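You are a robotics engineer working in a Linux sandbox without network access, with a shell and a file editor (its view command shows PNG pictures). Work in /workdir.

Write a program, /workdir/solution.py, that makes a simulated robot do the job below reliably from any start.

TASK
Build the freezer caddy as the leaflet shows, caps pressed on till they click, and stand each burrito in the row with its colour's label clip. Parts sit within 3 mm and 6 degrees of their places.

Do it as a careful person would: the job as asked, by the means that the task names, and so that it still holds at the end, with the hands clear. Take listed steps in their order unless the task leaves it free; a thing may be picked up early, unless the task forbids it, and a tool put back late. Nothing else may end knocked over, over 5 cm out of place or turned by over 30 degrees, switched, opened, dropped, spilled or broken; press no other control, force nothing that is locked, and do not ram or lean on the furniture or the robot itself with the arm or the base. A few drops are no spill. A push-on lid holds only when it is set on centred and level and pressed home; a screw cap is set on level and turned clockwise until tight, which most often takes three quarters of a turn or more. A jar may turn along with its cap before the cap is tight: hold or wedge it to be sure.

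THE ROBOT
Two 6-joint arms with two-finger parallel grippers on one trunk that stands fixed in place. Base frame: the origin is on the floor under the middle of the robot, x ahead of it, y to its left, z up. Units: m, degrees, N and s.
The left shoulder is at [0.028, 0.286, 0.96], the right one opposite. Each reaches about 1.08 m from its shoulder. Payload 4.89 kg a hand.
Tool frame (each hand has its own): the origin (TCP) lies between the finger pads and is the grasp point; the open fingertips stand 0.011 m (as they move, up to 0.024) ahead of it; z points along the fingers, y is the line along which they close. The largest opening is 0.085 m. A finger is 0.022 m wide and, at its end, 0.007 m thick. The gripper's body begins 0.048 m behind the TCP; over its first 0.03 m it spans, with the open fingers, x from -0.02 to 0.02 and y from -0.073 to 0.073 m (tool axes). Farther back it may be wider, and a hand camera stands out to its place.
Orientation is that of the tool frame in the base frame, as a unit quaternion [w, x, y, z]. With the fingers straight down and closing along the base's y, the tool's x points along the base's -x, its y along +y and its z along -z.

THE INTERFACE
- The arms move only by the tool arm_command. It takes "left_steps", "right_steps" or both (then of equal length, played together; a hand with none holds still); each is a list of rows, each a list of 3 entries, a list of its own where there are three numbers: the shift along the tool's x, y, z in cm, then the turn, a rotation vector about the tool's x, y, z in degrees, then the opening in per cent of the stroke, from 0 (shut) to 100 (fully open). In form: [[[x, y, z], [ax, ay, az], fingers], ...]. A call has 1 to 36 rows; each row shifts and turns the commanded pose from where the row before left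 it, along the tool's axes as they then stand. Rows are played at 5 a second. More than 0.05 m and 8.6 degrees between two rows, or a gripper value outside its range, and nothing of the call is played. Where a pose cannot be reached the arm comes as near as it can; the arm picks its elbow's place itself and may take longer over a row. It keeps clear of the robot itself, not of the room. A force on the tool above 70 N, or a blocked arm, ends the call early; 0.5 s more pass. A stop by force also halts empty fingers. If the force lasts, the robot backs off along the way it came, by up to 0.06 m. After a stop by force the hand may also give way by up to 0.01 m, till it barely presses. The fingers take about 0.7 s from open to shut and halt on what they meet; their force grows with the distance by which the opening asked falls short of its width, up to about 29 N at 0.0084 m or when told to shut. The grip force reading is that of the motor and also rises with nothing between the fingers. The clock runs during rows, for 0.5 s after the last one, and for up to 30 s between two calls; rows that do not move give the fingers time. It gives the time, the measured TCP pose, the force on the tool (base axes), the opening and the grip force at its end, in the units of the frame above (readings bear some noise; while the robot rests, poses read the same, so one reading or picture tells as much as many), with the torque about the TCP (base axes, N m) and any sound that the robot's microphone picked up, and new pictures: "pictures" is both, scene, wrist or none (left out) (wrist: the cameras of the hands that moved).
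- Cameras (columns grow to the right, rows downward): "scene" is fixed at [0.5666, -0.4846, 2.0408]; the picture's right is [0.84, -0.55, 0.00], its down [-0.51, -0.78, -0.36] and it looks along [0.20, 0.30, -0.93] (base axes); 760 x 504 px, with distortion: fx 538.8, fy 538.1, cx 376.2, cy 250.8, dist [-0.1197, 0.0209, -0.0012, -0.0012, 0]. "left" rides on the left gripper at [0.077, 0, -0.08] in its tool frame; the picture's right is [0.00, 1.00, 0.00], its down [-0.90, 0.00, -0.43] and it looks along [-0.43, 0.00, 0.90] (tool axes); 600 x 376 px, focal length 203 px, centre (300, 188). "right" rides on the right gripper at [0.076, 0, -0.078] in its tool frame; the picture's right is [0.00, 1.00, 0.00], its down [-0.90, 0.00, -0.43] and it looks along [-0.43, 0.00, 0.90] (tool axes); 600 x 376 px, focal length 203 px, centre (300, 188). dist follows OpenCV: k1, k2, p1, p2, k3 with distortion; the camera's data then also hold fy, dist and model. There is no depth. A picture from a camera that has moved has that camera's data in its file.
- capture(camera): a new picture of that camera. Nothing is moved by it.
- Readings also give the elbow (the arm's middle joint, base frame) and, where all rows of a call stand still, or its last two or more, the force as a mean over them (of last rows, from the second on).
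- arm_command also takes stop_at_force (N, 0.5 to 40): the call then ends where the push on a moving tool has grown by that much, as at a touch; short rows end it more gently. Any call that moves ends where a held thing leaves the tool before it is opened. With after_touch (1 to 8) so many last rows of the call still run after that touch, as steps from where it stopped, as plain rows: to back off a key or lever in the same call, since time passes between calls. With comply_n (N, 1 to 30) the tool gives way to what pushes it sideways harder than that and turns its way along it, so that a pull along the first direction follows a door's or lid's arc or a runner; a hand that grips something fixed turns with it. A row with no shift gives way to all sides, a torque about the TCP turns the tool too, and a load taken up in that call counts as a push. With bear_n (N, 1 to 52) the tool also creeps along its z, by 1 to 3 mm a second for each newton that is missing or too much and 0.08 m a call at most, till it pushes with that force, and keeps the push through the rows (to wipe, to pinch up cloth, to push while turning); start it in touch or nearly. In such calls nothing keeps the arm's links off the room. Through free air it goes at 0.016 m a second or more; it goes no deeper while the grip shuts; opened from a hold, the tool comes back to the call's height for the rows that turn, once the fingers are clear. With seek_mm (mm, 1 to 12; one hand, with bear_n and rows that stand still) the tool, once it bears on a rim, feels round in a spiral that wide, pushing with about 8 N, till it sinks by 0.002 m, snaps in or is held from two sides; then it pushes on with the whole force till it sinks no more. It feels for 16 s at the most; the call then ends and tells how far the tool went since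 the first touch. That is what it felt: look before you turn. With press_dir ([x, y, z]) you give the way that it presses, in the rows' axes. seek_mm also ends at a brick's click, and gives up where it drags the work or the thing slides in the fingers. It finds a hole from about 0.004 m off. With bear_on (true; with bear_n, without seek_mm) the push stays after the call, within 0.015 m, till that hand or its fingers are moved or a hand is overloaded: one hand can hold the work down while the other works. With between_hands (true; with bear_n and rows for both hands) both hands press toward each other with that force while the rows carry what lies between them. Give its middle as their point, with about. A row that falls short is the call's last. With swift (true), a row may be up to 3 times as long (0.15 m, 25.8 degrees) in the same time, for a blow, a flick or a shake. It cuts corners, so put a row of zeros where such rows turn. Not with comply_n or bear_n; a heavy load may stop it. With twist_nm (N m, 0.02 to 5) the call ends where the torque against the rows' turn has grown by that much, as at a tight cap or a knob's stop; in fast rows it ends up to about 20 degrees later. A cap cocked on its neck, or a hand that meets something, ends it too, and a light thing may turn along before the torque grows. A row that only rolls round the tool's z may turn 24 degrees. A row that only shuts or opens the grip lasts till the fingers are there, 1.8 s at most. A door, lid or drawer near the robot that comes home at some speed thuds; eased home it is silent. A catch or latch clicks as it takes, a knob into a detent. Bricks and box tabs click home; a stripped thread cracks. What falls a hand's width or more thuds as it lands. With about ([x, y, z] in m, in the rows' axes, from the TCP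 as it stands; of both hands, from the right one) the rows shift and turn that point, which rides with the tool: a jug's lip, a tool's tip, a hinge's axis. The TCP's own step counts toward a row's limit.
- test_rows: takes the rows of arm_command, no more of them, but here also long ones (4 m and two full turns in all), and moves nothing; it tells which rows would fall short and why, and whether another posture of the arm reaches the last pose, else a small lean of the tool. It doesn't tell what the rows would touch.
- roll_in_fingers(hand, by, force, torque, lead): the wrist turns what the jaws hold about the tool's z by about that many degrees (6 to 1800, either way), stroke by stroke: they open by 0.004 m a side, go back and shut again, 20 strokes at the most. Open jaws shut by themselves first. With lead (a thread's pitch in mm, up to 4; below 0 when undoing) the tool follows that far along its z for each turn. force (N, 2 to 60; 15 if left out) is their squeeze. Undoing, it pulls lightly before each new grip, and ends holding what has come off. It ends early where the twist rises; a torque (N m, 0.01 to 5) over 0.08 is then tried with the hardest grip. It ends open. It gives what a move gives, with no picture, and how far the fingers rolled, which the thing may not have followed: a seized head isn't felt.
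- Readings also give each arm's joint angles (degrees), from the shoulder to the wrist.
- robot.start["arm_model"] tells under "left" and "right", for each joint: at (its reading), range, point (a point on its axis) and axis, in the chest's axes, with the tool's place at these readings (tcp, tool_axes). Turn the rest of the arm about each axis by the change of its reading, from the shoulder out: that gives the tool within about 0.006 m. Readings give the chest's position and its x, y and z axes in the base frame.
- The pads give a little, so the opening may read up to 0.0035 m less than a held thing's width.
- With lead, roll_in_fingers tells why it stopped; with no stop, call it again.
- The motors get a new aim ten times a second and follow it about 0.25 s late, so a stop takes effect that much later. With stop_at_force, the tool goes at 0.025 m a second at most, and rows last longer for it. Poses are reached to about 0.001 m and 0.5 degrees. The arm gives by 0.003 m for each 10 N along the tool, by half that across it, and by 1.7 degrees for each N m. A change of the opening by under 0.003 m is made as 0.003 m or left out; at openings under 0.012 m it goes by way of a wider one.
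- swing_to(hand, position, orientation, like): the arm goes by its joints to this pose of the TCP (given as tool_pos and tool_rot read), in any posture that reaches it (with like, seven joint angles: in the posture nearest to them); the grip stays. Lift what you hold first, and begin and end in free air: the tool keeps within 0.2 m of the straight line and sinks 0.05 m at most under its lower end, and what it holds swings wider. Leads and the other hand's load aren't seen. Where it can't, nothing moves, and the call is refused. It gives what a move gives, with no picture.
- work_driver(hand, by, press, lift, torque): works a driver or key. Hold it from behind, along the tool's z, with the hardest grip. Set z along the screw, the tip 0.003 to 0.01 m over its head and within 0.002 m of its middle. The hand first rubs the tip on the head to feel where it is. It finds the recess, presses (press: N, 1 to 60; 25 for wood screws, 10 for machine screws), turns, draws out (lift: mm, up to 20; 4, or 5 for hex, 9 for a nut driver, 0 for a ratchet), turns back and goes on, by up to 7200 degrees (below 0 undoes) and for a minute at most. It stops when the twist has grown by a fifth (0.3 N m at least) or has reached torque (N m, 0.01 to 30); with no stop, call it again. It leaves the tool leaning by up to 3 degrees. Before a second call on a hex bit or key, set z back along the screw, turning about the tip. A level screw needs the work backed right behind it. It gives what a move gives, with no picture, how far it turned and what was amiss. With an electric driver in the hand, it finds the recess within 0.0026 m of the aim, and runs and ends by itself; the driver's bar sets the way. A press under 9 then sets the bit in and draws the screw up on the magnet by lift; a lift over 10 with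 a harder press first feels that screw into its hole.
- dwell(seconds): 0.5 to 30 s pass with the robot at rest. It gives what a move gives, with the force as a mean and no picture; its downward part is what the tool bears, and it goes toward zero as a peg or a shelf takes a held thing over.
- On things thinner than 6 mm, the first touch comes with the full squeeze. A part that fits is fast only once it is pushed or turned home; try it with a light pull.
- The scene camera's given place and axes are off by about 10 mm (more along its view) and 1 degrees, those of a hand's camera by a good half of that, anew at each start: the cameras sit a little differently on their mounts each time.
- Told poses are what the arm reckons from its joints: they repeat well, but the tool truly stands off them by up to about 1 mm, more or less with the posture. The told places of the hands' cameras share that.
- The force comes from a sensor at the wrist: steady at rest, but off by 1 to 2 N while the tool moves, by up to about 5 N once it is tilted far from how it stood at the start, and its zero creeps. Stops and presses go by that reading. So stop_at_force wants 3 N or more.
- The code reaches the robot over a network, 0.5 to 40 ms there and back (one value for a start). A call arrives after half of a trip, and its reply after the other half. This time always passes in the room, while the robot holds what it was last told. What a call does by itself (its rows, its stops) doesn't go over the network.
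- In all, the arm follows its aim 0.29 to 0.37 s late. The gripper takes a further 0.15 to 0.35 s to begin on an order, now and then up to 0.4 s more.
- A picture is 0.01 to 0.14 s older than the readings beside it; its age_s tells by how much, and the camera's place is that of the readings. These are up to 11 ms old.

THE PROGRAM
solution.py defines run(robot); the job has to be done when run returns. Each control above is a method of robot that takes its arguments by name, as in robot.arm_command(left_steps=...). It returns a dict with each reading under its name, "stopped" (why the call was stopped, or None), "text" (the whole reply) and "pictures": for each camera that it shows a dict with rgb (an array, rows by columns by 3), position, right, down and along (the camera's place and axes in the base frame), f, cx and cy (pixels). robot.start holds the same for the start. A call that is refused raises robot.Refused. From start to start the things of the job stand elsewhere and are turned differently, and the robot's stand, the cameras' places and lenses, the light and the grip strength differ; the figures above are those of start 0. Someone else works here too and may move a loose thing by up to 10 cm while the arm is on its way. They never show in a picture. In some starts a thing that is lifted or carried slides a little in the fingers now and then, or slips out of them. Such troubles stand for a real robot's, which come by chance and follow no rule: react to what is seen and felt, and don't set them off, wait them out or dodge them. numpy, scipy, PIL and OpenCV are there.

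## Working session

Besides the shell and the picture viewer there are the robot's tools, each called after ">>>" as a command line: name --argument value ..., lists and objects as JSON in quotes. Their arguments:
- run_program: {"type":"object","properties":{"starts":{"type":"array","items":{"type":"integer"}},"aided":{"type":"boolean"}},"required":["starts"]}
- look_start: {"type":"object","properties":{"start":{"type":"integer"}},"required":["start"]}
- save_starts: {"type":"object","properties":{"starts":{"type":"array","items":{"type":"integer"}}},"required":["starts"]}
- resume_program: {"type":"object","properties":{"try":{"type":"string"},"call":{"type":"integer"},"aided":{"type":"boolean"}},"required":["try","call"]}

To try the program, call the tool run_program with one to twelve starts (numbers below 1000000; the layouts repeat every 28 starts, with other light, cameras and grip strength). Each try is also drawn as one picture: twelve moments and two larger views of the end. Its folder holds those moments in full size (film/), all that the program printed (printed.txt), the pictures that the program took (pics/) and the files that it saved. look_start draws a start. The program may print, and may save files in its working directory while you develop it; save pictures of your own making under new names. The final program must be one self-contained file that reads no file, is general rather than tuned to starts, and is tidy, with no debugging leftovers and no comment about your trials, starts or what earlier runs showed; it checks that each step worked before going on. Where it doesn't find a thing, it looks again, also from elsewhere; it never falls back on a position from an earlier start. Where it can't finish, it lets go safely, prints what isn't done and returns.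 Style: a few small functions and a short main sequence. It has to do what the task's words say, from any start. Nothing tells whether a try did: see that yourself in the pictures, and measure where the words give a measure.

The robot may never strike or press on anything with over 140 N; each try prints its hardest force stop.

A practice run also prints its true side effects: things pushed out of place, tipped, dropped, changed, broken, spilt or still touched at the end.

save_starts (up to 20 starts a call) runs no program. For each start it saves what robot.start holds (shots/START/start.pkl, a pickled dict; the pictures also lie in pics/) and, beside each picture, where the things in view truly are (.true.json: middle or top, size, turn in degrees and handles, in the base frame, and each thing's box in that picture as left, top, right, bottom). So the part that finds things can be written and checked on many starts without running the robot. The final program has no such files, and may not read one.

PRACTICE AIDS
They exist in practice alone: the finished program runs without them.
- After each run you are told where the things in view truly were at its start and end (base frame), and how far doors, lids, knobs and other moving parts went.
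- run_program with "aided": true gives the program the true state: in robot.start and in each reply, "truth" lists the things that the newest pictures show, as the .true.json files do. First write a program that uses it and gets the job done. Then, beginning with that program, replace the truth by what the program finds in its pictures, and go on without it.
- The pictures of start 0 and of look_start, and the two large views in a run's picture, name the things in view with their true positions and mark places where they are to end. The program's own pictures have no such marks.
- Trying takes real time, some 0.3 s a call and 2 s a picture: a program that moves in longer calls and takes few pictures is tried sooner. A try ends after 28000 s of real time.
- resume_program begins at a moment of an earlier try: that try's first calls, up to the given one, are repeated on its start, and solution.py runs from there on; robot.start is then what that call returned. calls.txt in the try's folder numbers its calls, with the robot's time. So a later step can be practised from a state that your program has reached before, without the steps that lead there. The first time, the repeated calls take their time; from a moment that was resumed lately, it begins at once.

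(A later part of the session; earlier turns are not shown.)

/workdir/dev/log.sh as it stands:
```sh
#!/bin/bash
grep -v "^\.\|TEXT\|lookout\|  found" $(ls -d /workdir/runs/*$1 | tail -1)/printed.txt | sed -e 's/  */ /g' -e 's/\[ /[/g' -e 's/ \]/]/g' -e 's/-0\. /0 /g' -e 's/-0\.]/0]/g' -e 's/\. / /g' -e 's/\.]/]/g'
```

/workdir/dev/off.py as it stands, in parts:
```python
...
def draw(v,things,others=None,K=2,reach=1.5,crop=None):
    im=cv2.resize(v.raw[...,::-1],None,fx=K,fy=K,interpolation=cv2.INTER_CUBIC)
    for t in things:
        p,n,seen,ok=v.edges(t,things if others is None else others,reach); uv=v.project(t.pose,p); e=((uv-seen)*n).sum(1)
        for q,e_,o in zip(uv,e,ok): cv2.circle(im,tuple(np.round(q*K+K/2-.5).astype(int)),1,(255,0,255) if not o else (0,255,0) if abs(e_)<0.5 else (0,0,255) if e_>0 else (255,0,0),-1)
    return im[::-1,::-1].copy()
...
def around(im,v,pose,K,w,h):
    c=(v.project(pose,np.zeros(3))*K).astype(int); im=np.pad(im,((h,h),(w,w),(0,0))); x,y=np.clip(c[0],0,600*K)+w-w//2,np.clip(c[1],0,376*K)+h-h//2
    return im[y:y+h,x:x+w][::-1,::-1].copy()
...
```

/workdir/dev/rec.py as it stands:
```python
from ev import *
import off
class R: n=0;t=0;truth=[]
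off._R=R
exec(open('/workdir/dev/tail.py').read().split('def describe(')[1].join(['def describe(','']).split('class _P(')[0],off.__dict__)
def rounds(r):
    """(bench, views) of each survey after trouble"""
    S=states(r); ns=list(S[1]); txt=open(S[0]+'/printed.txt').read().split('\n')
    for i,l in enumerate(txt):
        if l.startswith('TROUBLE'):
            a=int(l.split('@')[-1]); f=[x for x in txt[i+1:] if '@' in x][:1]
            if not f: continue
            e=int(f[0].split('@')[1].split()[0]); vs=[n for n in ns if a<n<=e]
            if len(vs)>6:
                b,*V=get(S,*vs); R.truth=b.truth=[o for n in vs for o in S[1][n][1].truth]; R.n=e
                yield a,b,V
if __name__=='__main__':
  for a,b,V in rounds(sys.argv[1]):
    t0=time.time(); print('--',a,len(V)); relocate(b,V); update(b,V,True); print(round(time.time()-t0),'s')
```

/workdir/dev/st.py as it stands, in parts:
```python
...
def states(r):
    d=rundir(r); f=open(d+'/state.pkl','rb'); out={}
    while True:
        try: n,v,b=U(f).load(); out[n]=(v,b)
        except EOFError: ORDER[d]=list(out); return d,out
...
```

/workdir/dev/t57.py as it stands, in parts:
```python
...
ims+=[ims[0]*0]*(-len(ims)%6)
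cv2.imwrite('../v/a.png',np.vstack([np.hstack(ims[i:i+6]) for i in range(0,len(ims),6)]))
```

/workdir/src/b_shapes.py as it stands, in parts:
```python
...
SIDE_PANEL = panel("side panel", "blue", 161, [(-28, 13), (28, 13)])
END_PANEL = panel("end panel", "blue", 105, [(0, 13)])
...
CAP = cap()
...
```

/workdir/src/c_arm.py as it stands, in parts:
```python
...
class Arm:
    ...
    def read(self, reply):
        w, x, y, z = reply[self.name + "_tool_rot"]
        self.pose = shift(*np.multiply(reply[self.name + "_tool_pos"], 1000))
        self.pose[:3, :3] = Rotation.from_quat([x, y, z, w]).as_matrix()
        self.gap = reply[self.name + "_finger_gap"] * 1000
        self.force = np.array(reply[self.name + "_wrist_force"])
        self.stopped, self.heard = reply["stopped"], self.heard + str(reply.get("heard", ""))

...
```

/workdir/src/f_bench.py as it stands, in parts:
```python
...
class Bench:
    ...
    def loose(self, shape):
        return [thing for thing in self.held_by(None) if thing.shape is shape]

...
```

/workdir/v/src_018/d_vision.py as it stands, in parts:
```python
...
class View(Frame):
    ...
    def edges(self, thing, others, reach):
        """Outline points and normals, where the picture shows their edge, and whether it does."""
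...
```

```bash
cd /workdir && cat > dev/odd.sh <<'E'
#!/bin/bash
for r in "$@"; do echo "== $r"; grep -v "^\.\|TEXT\|lookout" $(ls -d /workdir/runs/*$r | tail -1)/printed.txt | grep -E "TROUBLE|JAMMED|MOVE|PASS|DRAG|dragged|touched|left at|lost|again|NOT found|Stopped|FAILED|Traceback|Error|INJECT|STOPPED" | grep -v "slipped out" | sed -e 's/  */ /g' -e 's/\[ /[/g' -e 's/ \]/]/g' -e 's/-0\. /0 /g' -e 's/\. / /g' -e 's/\.]/]/g' -e 's/ t[0-9]* (/ (/g' -e 's/found again/F/' -e 's/\[\([0-9.]*\) [0-9. ]*\] \(askew \)\?@/\1 \2@/' -e 's/stopped in row/row/' -e 's/; the commanded.*one//' -e 's/ of [0-9]* at/ at/' | awk '/JAMMED/{j++; if(j>1) next} !/JAMMED/{if(j>1) print "  x" j; j=0} {k=$1 $2 $3; if($1=="F" && k==pk && $0 ~ /TRUE\[-?0/) next; pk=k; print}' | cut -c1-${W:-120} | head -${N:-45}; done
E
dev/odd.sh 019_start{19,5,18,11,0,7}
```

```text
== 019_start19
INJECT ('carry', 0.4) row 4 at [-124 4 179] @53
 F side panel 0.8 askew @86 (-153 -9 41 up+z yaw -180) TRUE[0.9 0.7 -0.8] tilt 2
INJECT ('carry', 0.49) row 5 at [-83 -34 179] @134
 F side panel 0.72 askew @166 (-183 -13 28 up-y yaw -180) TRUE[-0.1 -0.7 1.2] tilt 48
TROUBLE the end panel is not where it was @209
TROUBLE the end panel is not where it was @248
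INJECT ('carry', 0.74) row 11 at [-105 -25 192] @314
 F end panel 0.9 @346 (-135 -75 2 up+y yaw -94) TRUE[0.2 -0.5 0] tilt 90
DRAG end panel @363 (-135 -75 2 up+y yaw -94) TRUE[0.3 -0.6 0] tilt 90 [0 120 0] left [-8 34 75 0 0 -52]
 touched [0.3 0.5 6.1 0.1 -0.1 0.5] [-0.4 -0.3 1.6]
 dragged [-0.1 0.3 5.9 0.1 -0.1 0.5] [-1 -0.3 3.2]
 left at 0.94 [2.5 0 -1.4 0 0.2 -0] TRUE[-1.1 0.6 0] tilt 90
PASS end panel @370 (-133 42 2 up+y yaw -94) TRUE[-1.1 0.6 0] tilt 90 [L c44 t0 r0 e38 s-163 o76 g(-40 0)] [L c300 t45 r
 STOPPED row 5 (left hand): the held thing left the tool call 437
 F short divider 0.84 askew @470 (191 -55 35 up-y yaw -175) TRUE[0.2 0.4 -0.7] tilt 90
PASS short divider @488 (191 -55 35 up+y yaw 5) TRUE[0.3 0.4 -0.6] tilt 90 [R c15 t1 r0 e34 s-82 o76 g(-40 0)] [R c319 t
INJECT ('carry', 0.53) row 7 at [-113 -54 133] @558
 F cap 0.66 @590 (-122 -50 8 up+z yaw 82) 
 F cap 0.67 @609 (-122 -50 8 up+z yaw 82) 
INJECT ('carry', 0.27) row 2 at [33 -110 123] @639
 F cap 0.97 @671 (136 -30 8 up+z yaw 49) 
 F cap 0.96 @691 (136 -30 8 up+z yaw 48) 
TROUBLE the cap is not where it was @716
TROUBLE the cap is not where it was @751
TROUBLE the cap is not where it was @787
TROUBLE the cap is not where it was @825
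FAILED 9 cap the cap is not where it was @825
INJECT ('carry', 0.48) row 5 at [107 -56 134] @838
 F cap 0.56 askew @873 (158 -11 8 up-z yaw -98) 
 F cap 0.63 askew @892 (158 -12 10 up-z yaw 132) 
TROUBLE the cap is out of reach @892
DRAG cap @926 (159 -12 10 up-z yaw 133) [-40 -100 0] right [15 53 44 -14 -4 -15]
 touched [0.8 -0.1 2.5 0.1 0.1 -0] [-1.2 1 1.3]
 dragged [3.1 -0.1 11.5 -0.3 0.2 0.2] [0.3 -1.9 2.4]
 left at 0.0 [0 0 0 0 0 -0] 
TROUBLE the cap did not stay where it was put @931
 lost cap @963 (119 -112 10 up-z yaw 133) 
 F cap 0.56 askew @963 (157 -13 16 up-z yaw 160) 
 F cap 0.66 askew @981 (158 -12 11 up-z yaw -27) 
PASS cap @981 (158 -12 11 up-z yaw -27) [R c21 t6 r5 e27 s-68 o38 g(0 -17)] [R c387 t81 r-65 e62 s121 o38 g(0 -17)] [L c
INJECT ('carry', 0.64) row 9 at [12 -106 160] @1031
 F red clip 0.83 @1063 (-17 -154 5 up+y yaw -163) TRUE[0.2 -0.8 0] tilt 90
MOVE red clip @1080 (-17 -154 5 up+y yaw -163) TRUE[0.3 -1.3 0] tilt 90 to @1080 (-320 -0 5 up-y yaw 30) TRUE[303.2 -155
 left at 0.68 [-0.1 0 0.1 0 0.6 -0] TRUE[-0.4 1.9 0] tilt 90
 JAMMED (0, 0.0) True [-5.5 0.1 -3.2 0.2 -0.1 0] [-0.9 1.6 2.2] 40.2
== 019_start5
INJECT ('carry', 0.86) row 10 at [-8 62 177] @54
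 F side panel 0.84 askew @88 (-29 40 14 up-y yaw 40) TRUE[-0.4 0.1 -0.3] tilt 90
PASS side panel @107 (-29 40 14 up+y yaw -140) TRUE[-0.5 0.1 -0.2] tilt 90 [R c37 t15 r-0 e34 s126 o76 g(-15 0)] [R c303
INJECT ('carry', 0.48) row 7 at [-142 -27 143] @204
 F end panel 0.82 askew @237 (-135 -28 9 up-y yaw -114) TRUE[-0.3 0.3 -0.3] tilt 82
PASS end panel @255 (-135 -28 9 up+y yaw 66) TRUE[-0.4 0.3 -0.3] tilt 82 [L c27 t9 r-8 e65 s6 o76 g(40 0)] [L c303 t46 r
 JAMMED (0, 0.0) True [-0.9 -0.5 -14.6 -0.2 0.1 -0.1] [0.4 0.3 0.2] 4.0
INJECT ('carry', 0.79) row 18 at [22 -10 191] @351
 F long divider 0.8 askew @387 (105 -11 57 up-y yaw 9) TRUE[0.1 -0.2 0] tilt 86
PASS long divider @405 (105 -11 57 up-y yaw 9) TRUE[0.1 -0.2 0.1] tilt 86 [R c25 t38 r-4 e46 s118 o76 g(-0 0)] [R c316 t
INJECT ('lower', 0.03) row 0 at 83 @499
 F cap 0.96 askew @534 (83 62 82 up+z yaw 1) 
 F cap 0.94 askew @552 (83 62 82 up+z yaw 1) 
INJECT ('carry', 0.23) row 6 at [342 -5 114] @602
 F green clip 0.85 askew @638 (411 -31 55 up+y yaw 166) TRUE[-12.2 0.2 4] tilt 0
 NOT F green clip 0.39 askew @656 (400 -31 60 up-y yaw -140) TRUE[-0.6 -0.1 -1.2] tilt 0
TROUBLE no green clip is in sight @656
 F green clip 0.41 askew @689 (415 -29 66 up+y yaw 176) TRUE[-16 -2.3 -7.3] tilt 0
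 NOT F green clip 0.34 askew @707 (409 -31 64 up+y yaw 84) TRUE[-9.8 -0.1 -5.5] tilt 0
TROUBLE no green clip is in sight @707
 NOT F green clip 0.33 @742 (-3 59 73 up+z yaw 0) TRUE[0.5 -112.2 0] tilt 0
 NOT F green clip 0.33 @742 (-3 59 73 up+z yaw 0) TRUE[0.5 -112.2 0] tilt 0
TROUBLE no green clip is in sight @742
FAILED 12 green clip no green clip is in sight @742
INJECT ('carry', 0.09) row 3 at 365 @859
 F green burrito 0.85 @895 (356 53 21 up+y yaw -23) TRUE[-0.5 -0.2 0] tilt 90
 F green clip 0.81 askew @895 (447 -38 7 up-y yaw -177) TRUE[-0.1 0.5 -1.7] tilt 90
 F green burrito 0.82 @927 (356 53 21 up+y yaw -24) TRUE[-0.3 -0.2 0] tilt 90
 F green clip 0.76 @927 (447 -36 5 up+y yaw 2) TRUE[0 -1 0] tilt 90
== 019_start18
TROUBLE the side panel is not where it was @49
TROUBLE the side panel is not where it was @89
TROUBLE the side panel is not where it was @129
TROUBLE the side panel is not where it was @169
FAILED 0 side panel the side panel is not where it was @169
 STOPPED row 5 (left hand): the held thing left the tool call 222
 F end panel 0.82 askew @255 (-226 -79 34 up-y yaw 176) TRUE[0 -0.2 0.5] tilt 90
PASS end panel @271 (-226 -79 33 up-y yaw 176) TRUE[0.2 -0.1 0.6] tilt 90 [L c24 t0 r0 e78 s-61 o76 g(40 0)] [L c315 t43
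INJECT ('carry', 0.52) row 7 at [46 -33 180] @315
 lost long divider @351 (216 19 38 up+z yaw -4) TRUE[0.1 -0.2 0] tilt 2
 F long divider 0.44 @351 (216 19 38 up+z yaw -4) TRUE[0.1 -0.2 0] tilt 2
 F short divider 0.64 askew @351 (122 9 50 up-x yaw -46) TRUE[1 -1.6 1] tilt 70
 F long divider 0.45 @387 (216 18 38 up+z yaw -4) TRUE[0 0 0] tilt 2
 NOT F short divider 0.23 @387 (44 34 2 up+y yaw -20) TRUE[79 -27 49] tilt 70
TROUBLE no short divider is in sight @407
 NOT F short divider 0.17 askew @442 (384 -170 79 up-z yaw -4) TRUE[-168.3 188.9 -40.9] tilt 2
 NOT F short divider 0.17 askew @442 (384 -170 79 up-z yaw -5) TRUE[-168 188.8 -41] tilt 2
TROUBLE no short divider is in sight @442
 F short divider 0.73 askew @476 (123 7 51 up+x yaw 133) TRUE[-0.5 0.7 -0.1] tilt 70
TROUBLE the short divider is out of reach @494
TROUBLE the short divider is out of reach @528
FAILED 5 short divider the short divider is out of reach @528
Stopped, as the short divider is out of reach Not in place: side panel, short divider, long divider, cap, cap, cap, cap,
== 019_start11
INJECT ('carry', 0.79) row 9 at [3 -50 191] @75
 F side panel 0.8 askew @107 (-44 -31 42 up+z yaw -180) TRUE[-0.1 -0.3 0.1] tilt 0
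INJECT ('lift', 0.44) row 1 at [-218 -67 94] @157
 F end panel 0.86 @192 (-215 -66 38 up+z yaw 0) TRUE[-0.4 -0.8 0] tilt 0
INJECT ('lower', 0.77) row 6 at [-23 2 125] @269
 F short divider 0.61 askew @304 (-22 5 42 up+z yaw 90) TRUE[-0.2 0.4 -0.2] tilt 0
INJECT ('carry', 0.92) row 19 at [35 -23 168] @332
 F short divider 0.42 askew @367 (12 1 51 up+y yaw -130) TRUE[0.3 -1 -0.3] tilt 81
TROUBLE the short divider is out of reach @385
TROUBLE the short divider is out of reach @419
TROUBLE the short divider is out of reach @455
FAILED 5 short divider the short divider is out of reach @455
PASS long divider @455 (231 38 38 up+z yaw 1) TRUE[-1.5 -0.5 0] tilt 0 [R c26 t45 r0 e25 s98 o21 g(7 23)] [R c273 t33 r-
 JAMMED (0, 0.0) True [-18.3 0.4 -56.5 -0.2 -0.5 -0] [0.7 -0.3 1.1] 3.8
  x11
TROUBLE the long divider does not go home @547
 lost short divider @581 (17 3 45 up-y yaw 46) TRUE[14 -5.5 2.8] tilt 101
 NOT F short divider 0.16 @581 (227 -118 38 up+z yaw -2) TRUE[-196.2 114.9 10] tilt 101
 NOT F short divider 0.16 @581 (227 -118 38 up+z yaw -2) TRUE[-196.1 114.8 10] tilt 101
 JAMMED (0, 0.0) True [-6.9 0.7 -32.3 -0.2 -0.6 0.2] [0.7 0.2 0.2] 3.8
  x11
TROUBLE the long divider does not go home @655
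 F short divider 0.43 askew @688 (30 -4 49 up-y yaw 66) TRUE[0.6 0 -0.2] tilt 101
 NOT F short divider 0.2 askew @704 (606 -113 5 up-y yaw 89) TRUE[-576 109.1 44] tilt 101
 JAMMED (0, 0.0) True [-3.9 0.5 -32.5 -0.1 -0.7 -0.1] [0.4 -0.6 1.8] 3.8
  x7
TROUBLE the left arm did not arrive: it fell short @751
 F short divider 0.46 askew @786 (31 -5 50 up+y yaw -115) TRUE[-0.8 -0.3 -0.7] tilt 101
TROUBLE the left arm did not arrive: it fell short @803
FAILED 6 long divider the left arm did not arrive: it fell short @803
Stopped, as the left arm did not arrive: it fell short Not in place: short divider, long divider, cap, cap, cap, cap, re
MOVE long divider @803 (-125 37 220 up+z yaw 25) TRUE[0.2 -0.6 -1.5] tilt 7 to @803 (-219 -116 38 up+z yaw 0) TRUE[195 1
== 019_start0
 JAMMED (0, 0.0) True [-22.2 0.1 -47.3 0 -0.2 -0.1] [-0.5 0.6 -1.2] 3.9
  x3
INJECT ('lift', 0.91) row 1 at [224 -63 94] @159
 F short divider 0.85 @194 (233 -61 38 up+z yaw 7) TRUE[-0.5 -0.5 0] tilt 0
 JAMMED (0, 0.0) True [-2.2 -0.4 -31 0.1 -0.2 -0.2] [0.2 0.8 -0.2] 3.9
  x5
INJECT ('carry', 0.47) row 7 at [-147 -74 156] @469
 F red burrito 0.64 @502 (-139 -99 21 up+y yaw -113) TRUE[0.4 -0.6 0] tilt 90
INJECT ('carry', 0.35) row 8 at [-108 -74 174] @553
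 F red burrito 0.68 @589 (-142 -53 21 up+y yaw -70) TRUE[0 -0.6 0] tilt 90
TROUBLE the red burrito is not where it was @612
 lost red burrito @646 (-146 -48 21 up+y yaw -76) TRUE[26.9 -74.1 0] tilt 90
 F red burrito 0.69 @646 (-119 -123 21 up+y yaw -70) TRUE[0.1 0.1 0] tilt 90
 JAMMED (0, 0) True [-33.6 -0.4 -31.5 -0.3 -0.2 0.1] [-2.8 1 1.1] 43.7
  x11
TROUBLE the green burrito does not go home @811
 JAMMED (0, 0) True [-33.2 0 -24 0 -0.1 0.1] [-3.6 1.9 1.5] 41.6
  x8
 STOPPED row 12 (right hand): the arm was blocked (forearm on something outside) call 891
 JAMMED (-3, -3) True [-71.6 3.6 9.2 -0.2 -0.7 -0.6] [-5.2 2.7 -0.8] 40.3
 STOPPED row 12 (right hand): the arm was blocked (forearm on something outside) call 898
 JAMMED (0, 6) True [-72.1 3.5 9.6 0 -0.6 -0.3] [-5.3 2.8 -0.7] 40.0
 STOPPED row 2 (right hand): the arm was blocked (forearm on something outside) call 902
 STOPPED row 3 (right hand): the arm was blocked (forearm on something outside) call 903
 STOPPED row 3 (right hand): the arm was blocked (forearm on something outside) call 904
 STOPPED row 7 (right hand): the arm was blocked (forearm on something outside) call 905
 JAMMED (0, -6) True [-93.8 10.3 15 -0.5 -0.1 -0.5] [-5.3 2.5 -0.8] 40.0
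 STOPPED row 3 (right hand): the arm was blocked (forearm on something outside) call 906
TROUBLE the right arm did not arrive: row 3 (right hand): the arm was blocked (forearm on something outside) @906
 STOPPED row 18 (right hand): the held thing left the tool call 909
 F green burrito 0.77 @946 (419 -82 21 up+y yaw -142) TRUE[-1.7 -0.6 0] tilt 90
== 019_start7
INJECT ('lower', 0.3) row 2 at [-7 58 142] @59
 F side panel 0.94 askew @93 (-4 58 42 up+z yaw -2) TRUE[0.4 0.2 0.5] tilt 0
INJECT ('carry', 0.54) row 7 at [-3 11 189] @228
 lost cap @261 (100 -122 8 up+z yaw 83) 
 F long divider 0.89 @261 (129 -32 2 up+y yaw 88) TRUE[-0.2 -0.5 0] tilt 90
 NOT F cap 0.14 @261 (166 -44 16 up+z yaw 31) 
 F long divider 0.85 @280 (129 -32 2 up+y yaw 88) TRUE[0.1 -0.5 0] tilt 90
 NOT F cap 0.15 askew @280 (-144 -210 155 up-z yaw 42) 
TROUBLE the long divider is out of reach @280
 NOT F cap 0.63 askew @314 (102 -56 26 up+x yaw 2) 
 NOT F cap 0.79 askew @314 (102 -56 26 up+x yaw 2) 
TROUBLE the long divider is out of reach @314
 NOT F cap 0.2 askew @349 (-181 -213 135 up-z yaw -90) 
 NOT F cap 0.2 askew @349 (-181 -213 135 up-z yaw -90) 
TROUBLE the long divider is out of reach @349
FAILED 6 long divider the long divider is out of reach @349
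INJECT ('carry', 0.37) row 3 at [-173 94 86] @360
 F cap 0.93 @393 (-219 110 8 up+z yaw 65) 
 NOT F cap 0.13 @393 (163 -37 20 up+y yaw 85) 
 F cap 0.95 @410 (-219 110 8 up+z yaw 65) 
 NOT F cap 0.15 askew @410 (-135 -214 159 up-z yaw 7) 
TROUBLE no cap is in sight @475
 NOT F cap 0.15 @510 (174 -26 8 up+z yaw 31) 
 NOT F cap 0.15 @510 (174 -26 8 up+z yaw 31) 
TROUBLE no cap is in sight @510
 F cap 0.7 askew @544 (-649 -182 145 up-y yaw -174) 
 NOT F cap 0.67 askew @553 (612 -184 119 up+x yaw -22) 
TROUBLE no cap is in sight @553
 NOT F cap 0.19 askew @587 (-180 -213 135 up-z yaw -84) 
 NOT F cap 0.19 askew @587 (-180 -213 135 up-z yaw -84) 
TROUBLE no cap is in sight @587
FAILED 10 cap no cap is in sight @587
Stopped, as no cap is in sight Not in place: long divider, cap, red clip, green clip, red burrito, red burrito, red burr
```

```bash
cd /workdir && dev/log.sh 019_start18 | grep -A3 "^side panel @" | head -8 | cut -c1-200; dev/log.sh 019_start19 | grep -A3 -E "^end panel @(20|24|27|28)|^cap @(70|71|74)" | cut -c1-200 | head -24; cd dev; cat > t60.py <<'E'
from rec import *
ims=[]
for r,n,sh in (('019_start18',49,SIDE_PANEL),('019_start19',209,END_PANEL),('019_start19',716,CAP)):
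    S=states(r); b,v=get(S,max(k for k in S[1] if k<=n))
    part=min(b.loose(sh),key=lambda p:norm((p.pose-v.pose)[:3,3]))
    pts,nr,seen,ok=v.edges(part,b.things,2); print(r,len(pts),ok.sum(),(inv(part.pose)@v.camera)[:3,3])
    im=draw(v,[part],b.things,K=3,reach=2)[::-1,::-1].copy()
    ims.append(around(im,v,part.pose,3,560,640))
cv2.imwrite('../v/a.png',np.hstack(ims))
E
OMP_NUM_THREADS=1 python t60.py
```

```text
side panel @41 t122 (-236 -6 38 up+z yaw -3) TRUE[-0.5 -0.4 0] tilt 0 [L c11 t25 r0 e85 s-74 o21 g(-4 25)] [L c10 t25 r0 e38 s-55 o21 g(-4 25)]
 before grasp 0.62 [-0.7 -0.7 0 0 0 -0.3]
 before grasp 0.34 [-0.1 0 0 0 0 0]
TROUBLE the side panel is not where it was @49
--
side panel @82 t270 (-236 -6 38 up+z yaw -3) TRUE[-0.2 -0.4 0] tilt 0 [L c11 t25 r0 e85 s-74 o21 g(-4 25)] [L c10 t25 r0 e39 s-55 o21 g(-4 25)]
 before grasp 0.61 [-0.6 -0.7 0 0 0 -0.4]
 before grasp 0.3 [-0.2 0.2 0 0 0 0.1]
end panel @202 t697 (-226 -79 38 up+z yaw -0) TRUE[0.5 -0.5 0] tilt 0 [L c11 t25 r0 e95 s-80 o21 g(-4 25)] [L c9 t25 r0 e41 s38 o21 g(-4 25)]
 before grasp 0.71 [-0.1 0 0 0 0 0.6]
 before grasp 0.25 [-1.1 -0.3 0 0 0 -0.7]
TROUBLE the end panel is not where it was @209
--
end panel @241 t812 (-226 -79 38 up+z yaw 0) TRUE[0.8 -0.3 0] tilt 0 [L c11 t25 r0 e95 s-80 o21 g(-4 25)] [L c9 t25 r0 e41 s38 o21 g(-4 25)]
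 before grasp 0.71 [1.1 0.3 0 0 0 0.3]
 before grasp 0.31 [-1.2 0.5 0 0 0 0.1]
TROUBLE the end panel is not where it was @248
--
end panel @281 t934 (-226 -80 38 up+z yaw 0) TRUE[0.7 0.1 0] tilt 0 [L c11 t25 r0 e95 s-80 o21 g(-4 25)] [L c9 t25 r0 e42 s38 o21 g(-4 25)]
 before grasp 0.69 [1 0.6 0 0 0 -0.1]
 before grasp 0.35 [-2.8 0.2 0 0 0 0.3]
 gripped 3.9 [0.5 -0.2 -0.1 0 0 -0.1] [0 0.3 1.5]
--
cap @713 t2301 (-122 -50 8 up+z yaw 85) [L c15 t20 r0 e85 s-59 o38 g(-8 21)] [L c14 t20 r0 e24 s-10 o38 g(-8 21)]
 before grasp 0.27 [0.7 -3.2 0 0 0 -0.1]
TROUBLE the cap is not where it was @716
 caddy 0.77 [1.5 -7.4 -0.4 0 0 4.7] [-1.7 -10.7 0.4 0 0 1.1]
cap @747 t2403 (-122 -50 8 up+z yaw 87) [L c15 t20 r0 e85 s-57 o38 g(-8 21)] [L c14 t20 r0 e24 s-10 o38 g(-8 21)]
 before grasp 0.3 [2 -5.2 0 0 0 0.1]
TROUBLE the cap is not where it was @751
 caddy 0.77 [1.5 -4.3 -0.6 0 0 0.9] [-1.6 -10.8 0.6 0 0 1.1]
019_start18 160 76 [-98.75  -0.81  64.27]
019_start19 81 40 [-109.27   -2.29   60.42]
019_start19 25 11 [-36.03 132.66 140.53]
```

View /workdir/v/a.png

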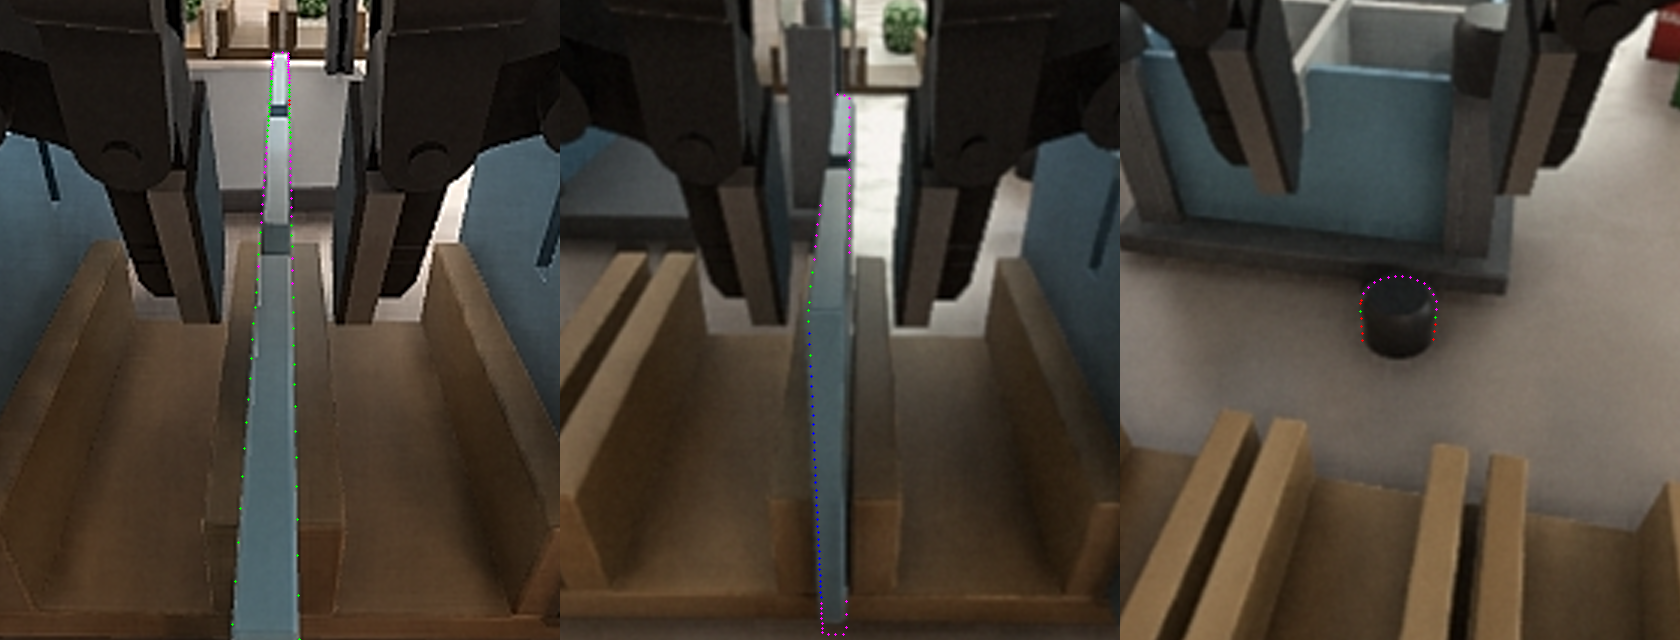

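```bash
cd /workdir && python - <<'E'
import glob,re,numpy as np
lo=[]
for f in sorted(glob.glob('runs/01[4-9]*/printed.txt')):
    L=[l for l in open(f).read().split('\n') if 'TEXT' not in l and 'lookout' not in l and 'reconsid' not in l]; part=''
    for i,l in enumerate(L):
        if re.match(r'[a-z ]+ @\d+ t',l): part=l.split('@')[0]
        if 'before grasp' in l:
            m=float(l.split()[2])
            if m<.45: lo.append((m,f[5:16],part,'2nd' if 'before' in L[i-1] else '1st', 'MOVED' if any('lost '+part in x for x in L[i:i+5]) else ''))
for x in sorted(lo): print(*x)
E
dev/log.sh 019_start0 | sed -n '/^green burrito @7[0-9][0-9].*(4[12]/,$p' | cut -c1-170 | head -12;  dev/log.sh 019_start0 | grep -A14 '^short divider @1[23]' | cut -c1-150 | head -16
```

```text
0.0 015_start8/ red burrito  2nd 
0.0 016_start15 cap  2nd MOVED
0.0 016_start17 cap  2nd MOVED
0.0 018_start7/ cap  2nd MOVED
0.11 019_start19 cap  1st 
0.14 016_start2/ green burrito  2nd MOVED
0.14 019_start0/ red burrito  1st MOVED
0.25 019_start19 end panel  2nd 
0.27 019_start19 cap  1st 
0.27 019_start19 cap  2nd 
0.3 019_start18 side panel  2nd 
0.3 019_start19 cap  1st 
0.31 014_start14 green burrito  2nd 
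0.31 019_start19 end panel  2nd 
0.32 014_start14 green burrito  2nd 
0.34 015_start8/ red burrito  2nd 
0.34 019_start18 side panel  2nd 
0.35 014_start14 green burrito  2nd 
0.35 015_start17 red burrito  2nd 
0.35 019_start18 side panel  2nd 
0.35 019_start18 side panel  2nd 
0.35 019_start19 end panel  2nd 
0.36 015_start8/ green burrito  2nd 
0.36 019_start11 side panel  2nd 
0.37 014_start14 green burrito  2nd 
0.37 015_start17 red burrito  2nd 
0.37 019_start19 cap  1st 
0.39 014_start14 red burrito  2nd 
0.39 014_start14 red burrito  2nd 
0.4 015_start17 green burrito  2nd 
0.4 015_start8/ red burrito  2nd 
0.41 014_start14 green burrito  2nd 
0.41 015_start17 red burrito  1st 
0.41 015_start17 red burrito  2nd 
0.41 018_start11 side panel  2nd 
0.41 018_start18 side panel  2nd 
0.42 015_start8/ green burrito  2nd 
0.42 015_start8/ red burrito  2nd 
0.42 018_start5/ end panel  2nd 
0.43 014_start14 green burrito  1st 
0.43 014_start5/ side panel  2nd 
0.43 015_start17 green burrito  2nd 
0.43 019_start5/ end panel  2nd 
0.44 014_start14 green burrito  1st 
0.44 014_start14 green burrito  1st 
0.44 015_start8/ green burrito  2nd 
green burrito @726 t2069 (419 150 21 up+y yaw -16) TRUE[-0.1 -0.2 0] tilt 90 [R c141 t47 r-15 e24 s131 o85 g(-12 47)] [R c36 t45 r0 e77 s32 o52 g(-12 47)]
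 before grasp 0.77 [-0.1 0 0.5 0 -0.7 0]
 before grasp 0.85 [0.2 0 -0.1 0 -0.7 0]
 gripped 44.7 [1.4 -1.1 -1.6 0.3 0.1 0] [-1.4 4.1 2.7]
 (reconsidered) False 0.68 0.06
 inspect @740 0.69 0.31 [-0.2 -0.3 0.4 0 0 0] [1.1 0.1 -16.6 -0.2 1.9 0.2] TRUE[-10.4 -9.8 5.6] tilt 159
 JAMMED (0, 0) True [-33.6 -0.4 -31.5 -0.3 -0.2 0.1] [-2.8 1 1.1] 43.7
 inspect @747 0.71 0.21 [0.2 0.7 -0.3 0 0 0.1] [-1.3 0 -0.6 0 0.1 0] TRUE[-11 -8.6 5.9] tilt 159
 JAMMED (3, 0) True [-34.3 0 -31.7 -0.1 -0.6 0] [-3.1 0.6 1] 43.7
 inspect @753 0.68 0.24 [-0.3 -0.3 0.1 0 0 -0.1] [1.3 0.1 0.9 0 0 0] TRUE[-8.7 -11.7 4.4] tilt 157
 JAMMED (-3, 0) True [-35.7 0.3 -31.4 0 0 -0.1] [-3.2 1.7 1] 43.7
 inspect @758 0.69 0.26 [0.1 -0.2 0 0 0 0] [0.2 0 0 0 0 0] TRUE[-9.2 -10.4 4.9] tilt 159
```

```bash
cd /workdir && dev/log.sh 019_start0 | grep -v "before grasp" | sed -n '/^short divider @/,/^long divider/p' | cut -c1-150 | grep -v "found\|caddy" | head -36; grep -h -B4 "gripped 4[0-9]\.[0-9] " runs/01[4-9]*/printed.txt | grep -E "burrito @|gripped" | grep -A1 "burrito" | grep -v "^--" | paste - - | sed -E 's/.*\] *\[[LR] c[0-9]+ t[0-9]+ r-?[0-9]+ e[0-9]+ s-?[0-9]+ o([0-9]+) g[^]]*\] \[[LR][^]]*\]\s+gripped ([0-9.]+).*/\1 \2/; s/.*tilt [0-9]+ \[[LR] c[0-9]+ t[0-9]+ r-?[0-9]+ e[0-9]+ s-?[0-9]+ o([0-9]+).*gripped ([0-9.]+).*/\1 \2/' | sort | uniq -c | cut -c1-30 | tr '\n' ';' | sed 's/  */ /g'
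```

```text
short divider @147 t390 (232 -61 38 up+z yaw 7) TRUE[0 -0.4 0] tilt 0 [R c6 t0 r0 e60 s-68 o21 g(-12 26)] [R c3 t0 r0 e37 s-3 o21 g(-12 26)]
 gripped 3.9 [-0.3 0.4 -0.6 0.5 -0.3 0.3] [0.6 0.6 0.1]
INJECT ('lift', 0.91) row 1 of 4 at [224 -63 94] @159
TROUBLE something slipped out of the right hand @159
short divider @211 t610 (233 -61 38 up+z yaw 7) TRUE[-0.4 -0.4 0] tilt 0 [R c6 t0 r0 e60 s-68 o21 g(-12 26)] [R c3 t0 r0 e37 s-3 o21 g(-12 26)]
 gripped 3.9 [-0.3 0.3 -0.7 0.1 -0.1 0] [-0.1 0.4 0.1]
 (reconsidered) False 0.76 0.48
 inspect @225 0.76 0.8 [-0.4 -0.2 0.2 0 0 0.1] [-1.4 -0.3 -5.9 0 4.7 -0.2] TRUE[-0.3 -0.8 0.1] tilt 4
 JAMMED (0, 0.0) True [-2.2 -0.4 -31 0.1 -0.2 -0.2] [0.2 0.8 -0.2] 3.9
 inspect @232 0.75 0.89 [0.4 -0.7 -0.1 0 0 0.2] [-1.2 0 -0.1 0 -0.2 0] TRUE[-0.2 -0.4 0] tilt 0
 lowered (2, 0.0) True [1.3 0.4 0 0 -0.2 0] [-0.2 0.5 0.4] 3.9
 inspect @241 0.76 0.77 [0.2 0.2 0.1 0 0 0] [0.4 0.4 0.2 -0.1 0.3 0.1] TRUE[-0.4 -0.2 -0.4] tilt 0
short divider @242 t682 (226 -12 38 up+z yaw 7) TRUE[-0.2 -0.6 0] tilt 0 [R c3 t0 r0 e44 s-69 o21 g(-0 26)] [R c0 t0 r0 e36 s2 o21 g(-0 26)]
 gripped 3.9 [0.3 -0.1 0.1 0.3 -0.3 -0.2] [0.9 0.9 -0.3]
 inspect @255 0.71 0.76 [-0.9 0.1 -0.2 0 0 0] [-0.2 -0.1 0.4 0 0.1 0] TRUE[0.8 -2.3 0.4] tilt 0
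 JAMMED (0, 0.0) True [-0.7 0.3 -32.7 0 -0.4 0.2] [1.2 1.3 -0.7] 3.9
 inspect @261 0.7 0.8 [0.2 -0.2 0.4 0 0 -0.3] [-2.1 -0.1 -0.4 0 0.1 0] TRUE[0.3 -0.4 0.6] tilt 0
 JAMMED (2, 0.0) True [0.3 0.1 -35.8 0.1 0.2 0] [-2 -0.8 1.1] 3.9
 inspect @266 0.68 0.86 [0.3 -0.1 0 0 0 0.1] [0 0 0 0 -0.1 0] TRUE[-0.4 0.1 0.1] tilt 0
 lowered (-2, 0.0) True [-1.1 0.2 0.8 0 -0.1 0.1] [0.1 0.5 1.3] 3.9
 inspect @273 0.71 0.72 [-0.1 0.1 -0.1 0 0 -0.1] [-0.8 0.3 0.1 0 -0.2 0.1] TRUE[0.3 -0.5 -0.4] tilt 0
long divider @274 t752 (220 38 38 up+z yaw 7) TRUE[-0.7 0 0] tilt 0 [R c7 t15 r0 e30 s-73 o21 g(-3 26)] [R c8 t15 r0 e39 s94 o21 g(-3 26)]
 24 52 41.5; 39 52 41.6; 2 52 42.0; 1 52 44.8; 2 52 44.9; 1 52 45.1; 1 52 45.2; 1 52 46.0; 1 72 45.6; 1 85 43.9; 1 85 44.7;
```

```bash
cd /workdir && for f in runs/01[4-9]*/printed.txt; do grep -v "TEXT\|lookout\|before grasp\|reconsid" $f | grep -B1 -A2 -E "gripped 4[3-7]\.[0-9] " | sed -e 's/  */ /g' -e 's/\[ /[/g' -e 's/-0\. /0 /g' -e 's/\. / /g' -e "s/^\([a-z]* burrito\) @[0-9]* t[0-9]*/${f:5:11}/" -e 's/inspect @[0-9]* \([0-9.]* [0-9.]*\) \[[^]]*\]/\1/' | grep -v "^--" | cut -c1-150; done | head -44
```

```text
MOVE green burrito @465 t1213 (376 130 21 up+y yaw 6) TRUE[-0.4 3.5 0 ] tilt 90 to @465 t1213 (440 -120 21 up+y yaw -90) TRUE[-63.9 253.4 0 ] tilt 90 
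 gripped 46.1 [-0.9 0.6 -2.7 0 0 0.1] [0.6 1.4 3.7]
 set down 0.59 [0 -9.9 -11.3 -8.6 0 0 ] TRUE[0.1 2.7 0 ] tilt 90
014_start14 (450 -109 21 up+x yaw -99) TRUE[0.1 2.7 0 ] tilt 90 [R c24 t45 r0 e106 s13 o52 g(7 42)] [R c46 t45 r0 e34 s130 o52 g(7 42)]
015_start17 (373 69 21 up+y yaw -8) TRUE[-0.8 1.7 0 ] tilt 90 [R c57 t47 r15 e24 s-59 o52 g(-12 47)] [R c42 t45 r0 e75 s23 o52 g(-12 47)]
 gripped 44.9 [-0.1 -0.2 0.4 0.1 0.3 0.1] [-0.2 0.1 -0.7]
TROUBLE no free way for the right arm @458
Not done: still holding
016_start17 (371 66 21 up+y yaw -9) TRUE[0.7 0.3 0 ] tilt 90 [R c59 t47 r15 e23 s-59 o52 g(-12 47)] [R c38 t45 r0 e77 s9 o52 g(-12 47)]
 gripped 44.9 [-0.4 0.3 -0.3 0.2 0.2 0 ] [-0.4 0.2 -0.7]
 0.65 0.39 [-1.3 -0.1 -2.1 0 0 0 ] TRUE[1.2 1.7 1.2] tilt 1
 lowered (0, 0) False [0.4 -0.2 1.2 -0.2 -0.1 0 ] [-1.3 1.3 -3 ] 44.9
016_start22 (402 166 21 up+y yaw -157) TRUE[-0.8 0.5 0 ] tilt 90 [R c76 t54 r-15 e15 s129 o52 g(-10 48)] [R c31 t37 r0 e59 s45 o52 g(-10 48)]
 gripped 44.8 [-0.4 0.3 0 0 0.2 0 ] [2.1 -2.3 -0.3]
 0.67 0.53 [-0.9 0 -1.2 0 0.1 0 ] TRUE[-0.7 0.7 -1 ] tilt 180
 lowered (0, 0) False [-0.6 -0.8 0.4 -0.2 -0.1 -0.2] [-1.3 -1.8 -1.6] 44.8sed: -e expression #5, char 50: unknown option to 's'
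sed: -e expression #5, char 50: unknown option to 's'
sed: -e expression #5, char 50: unknown option to 's'
sed: -e expression #5, char 50: unknown option to 's'
sed: -e expression #5, char 50: unknown option to 's'
sed: -e expression #5, char 50: unknown option to 's'
sed: -e expression #5, char 50: unknown option to 's'
sed: -e expression #5, char 50: unknown option to 's'
sed: -e expression #5, char 50: unknown option to 's'
sed: -e expression #5, char 50: unknown option to 's'
sed: -e expression #5, char 50: unknown option to 's'
sed: -e expression #5, char 50: unknown option to 's'
sed: -e expression #5, char 50: unknown option to 's'
sed: -e expression #5, char 50: unknown option to 's'
sed: -e expression #5, char 50: unknown option to 's'
sed: -e expression #5, char 50: unknown option to 's'
sed: -e expression #5, char 50: unknown option to 's'
sed: -e expression #5, char 50: unknown option to 's'
sed: -e expression #5, char 50: unknown option to 's'
sed: -e expression #5, char 50: unknown option to 's'
sed: -e expression #5, char 50: unknown option to 's'
```

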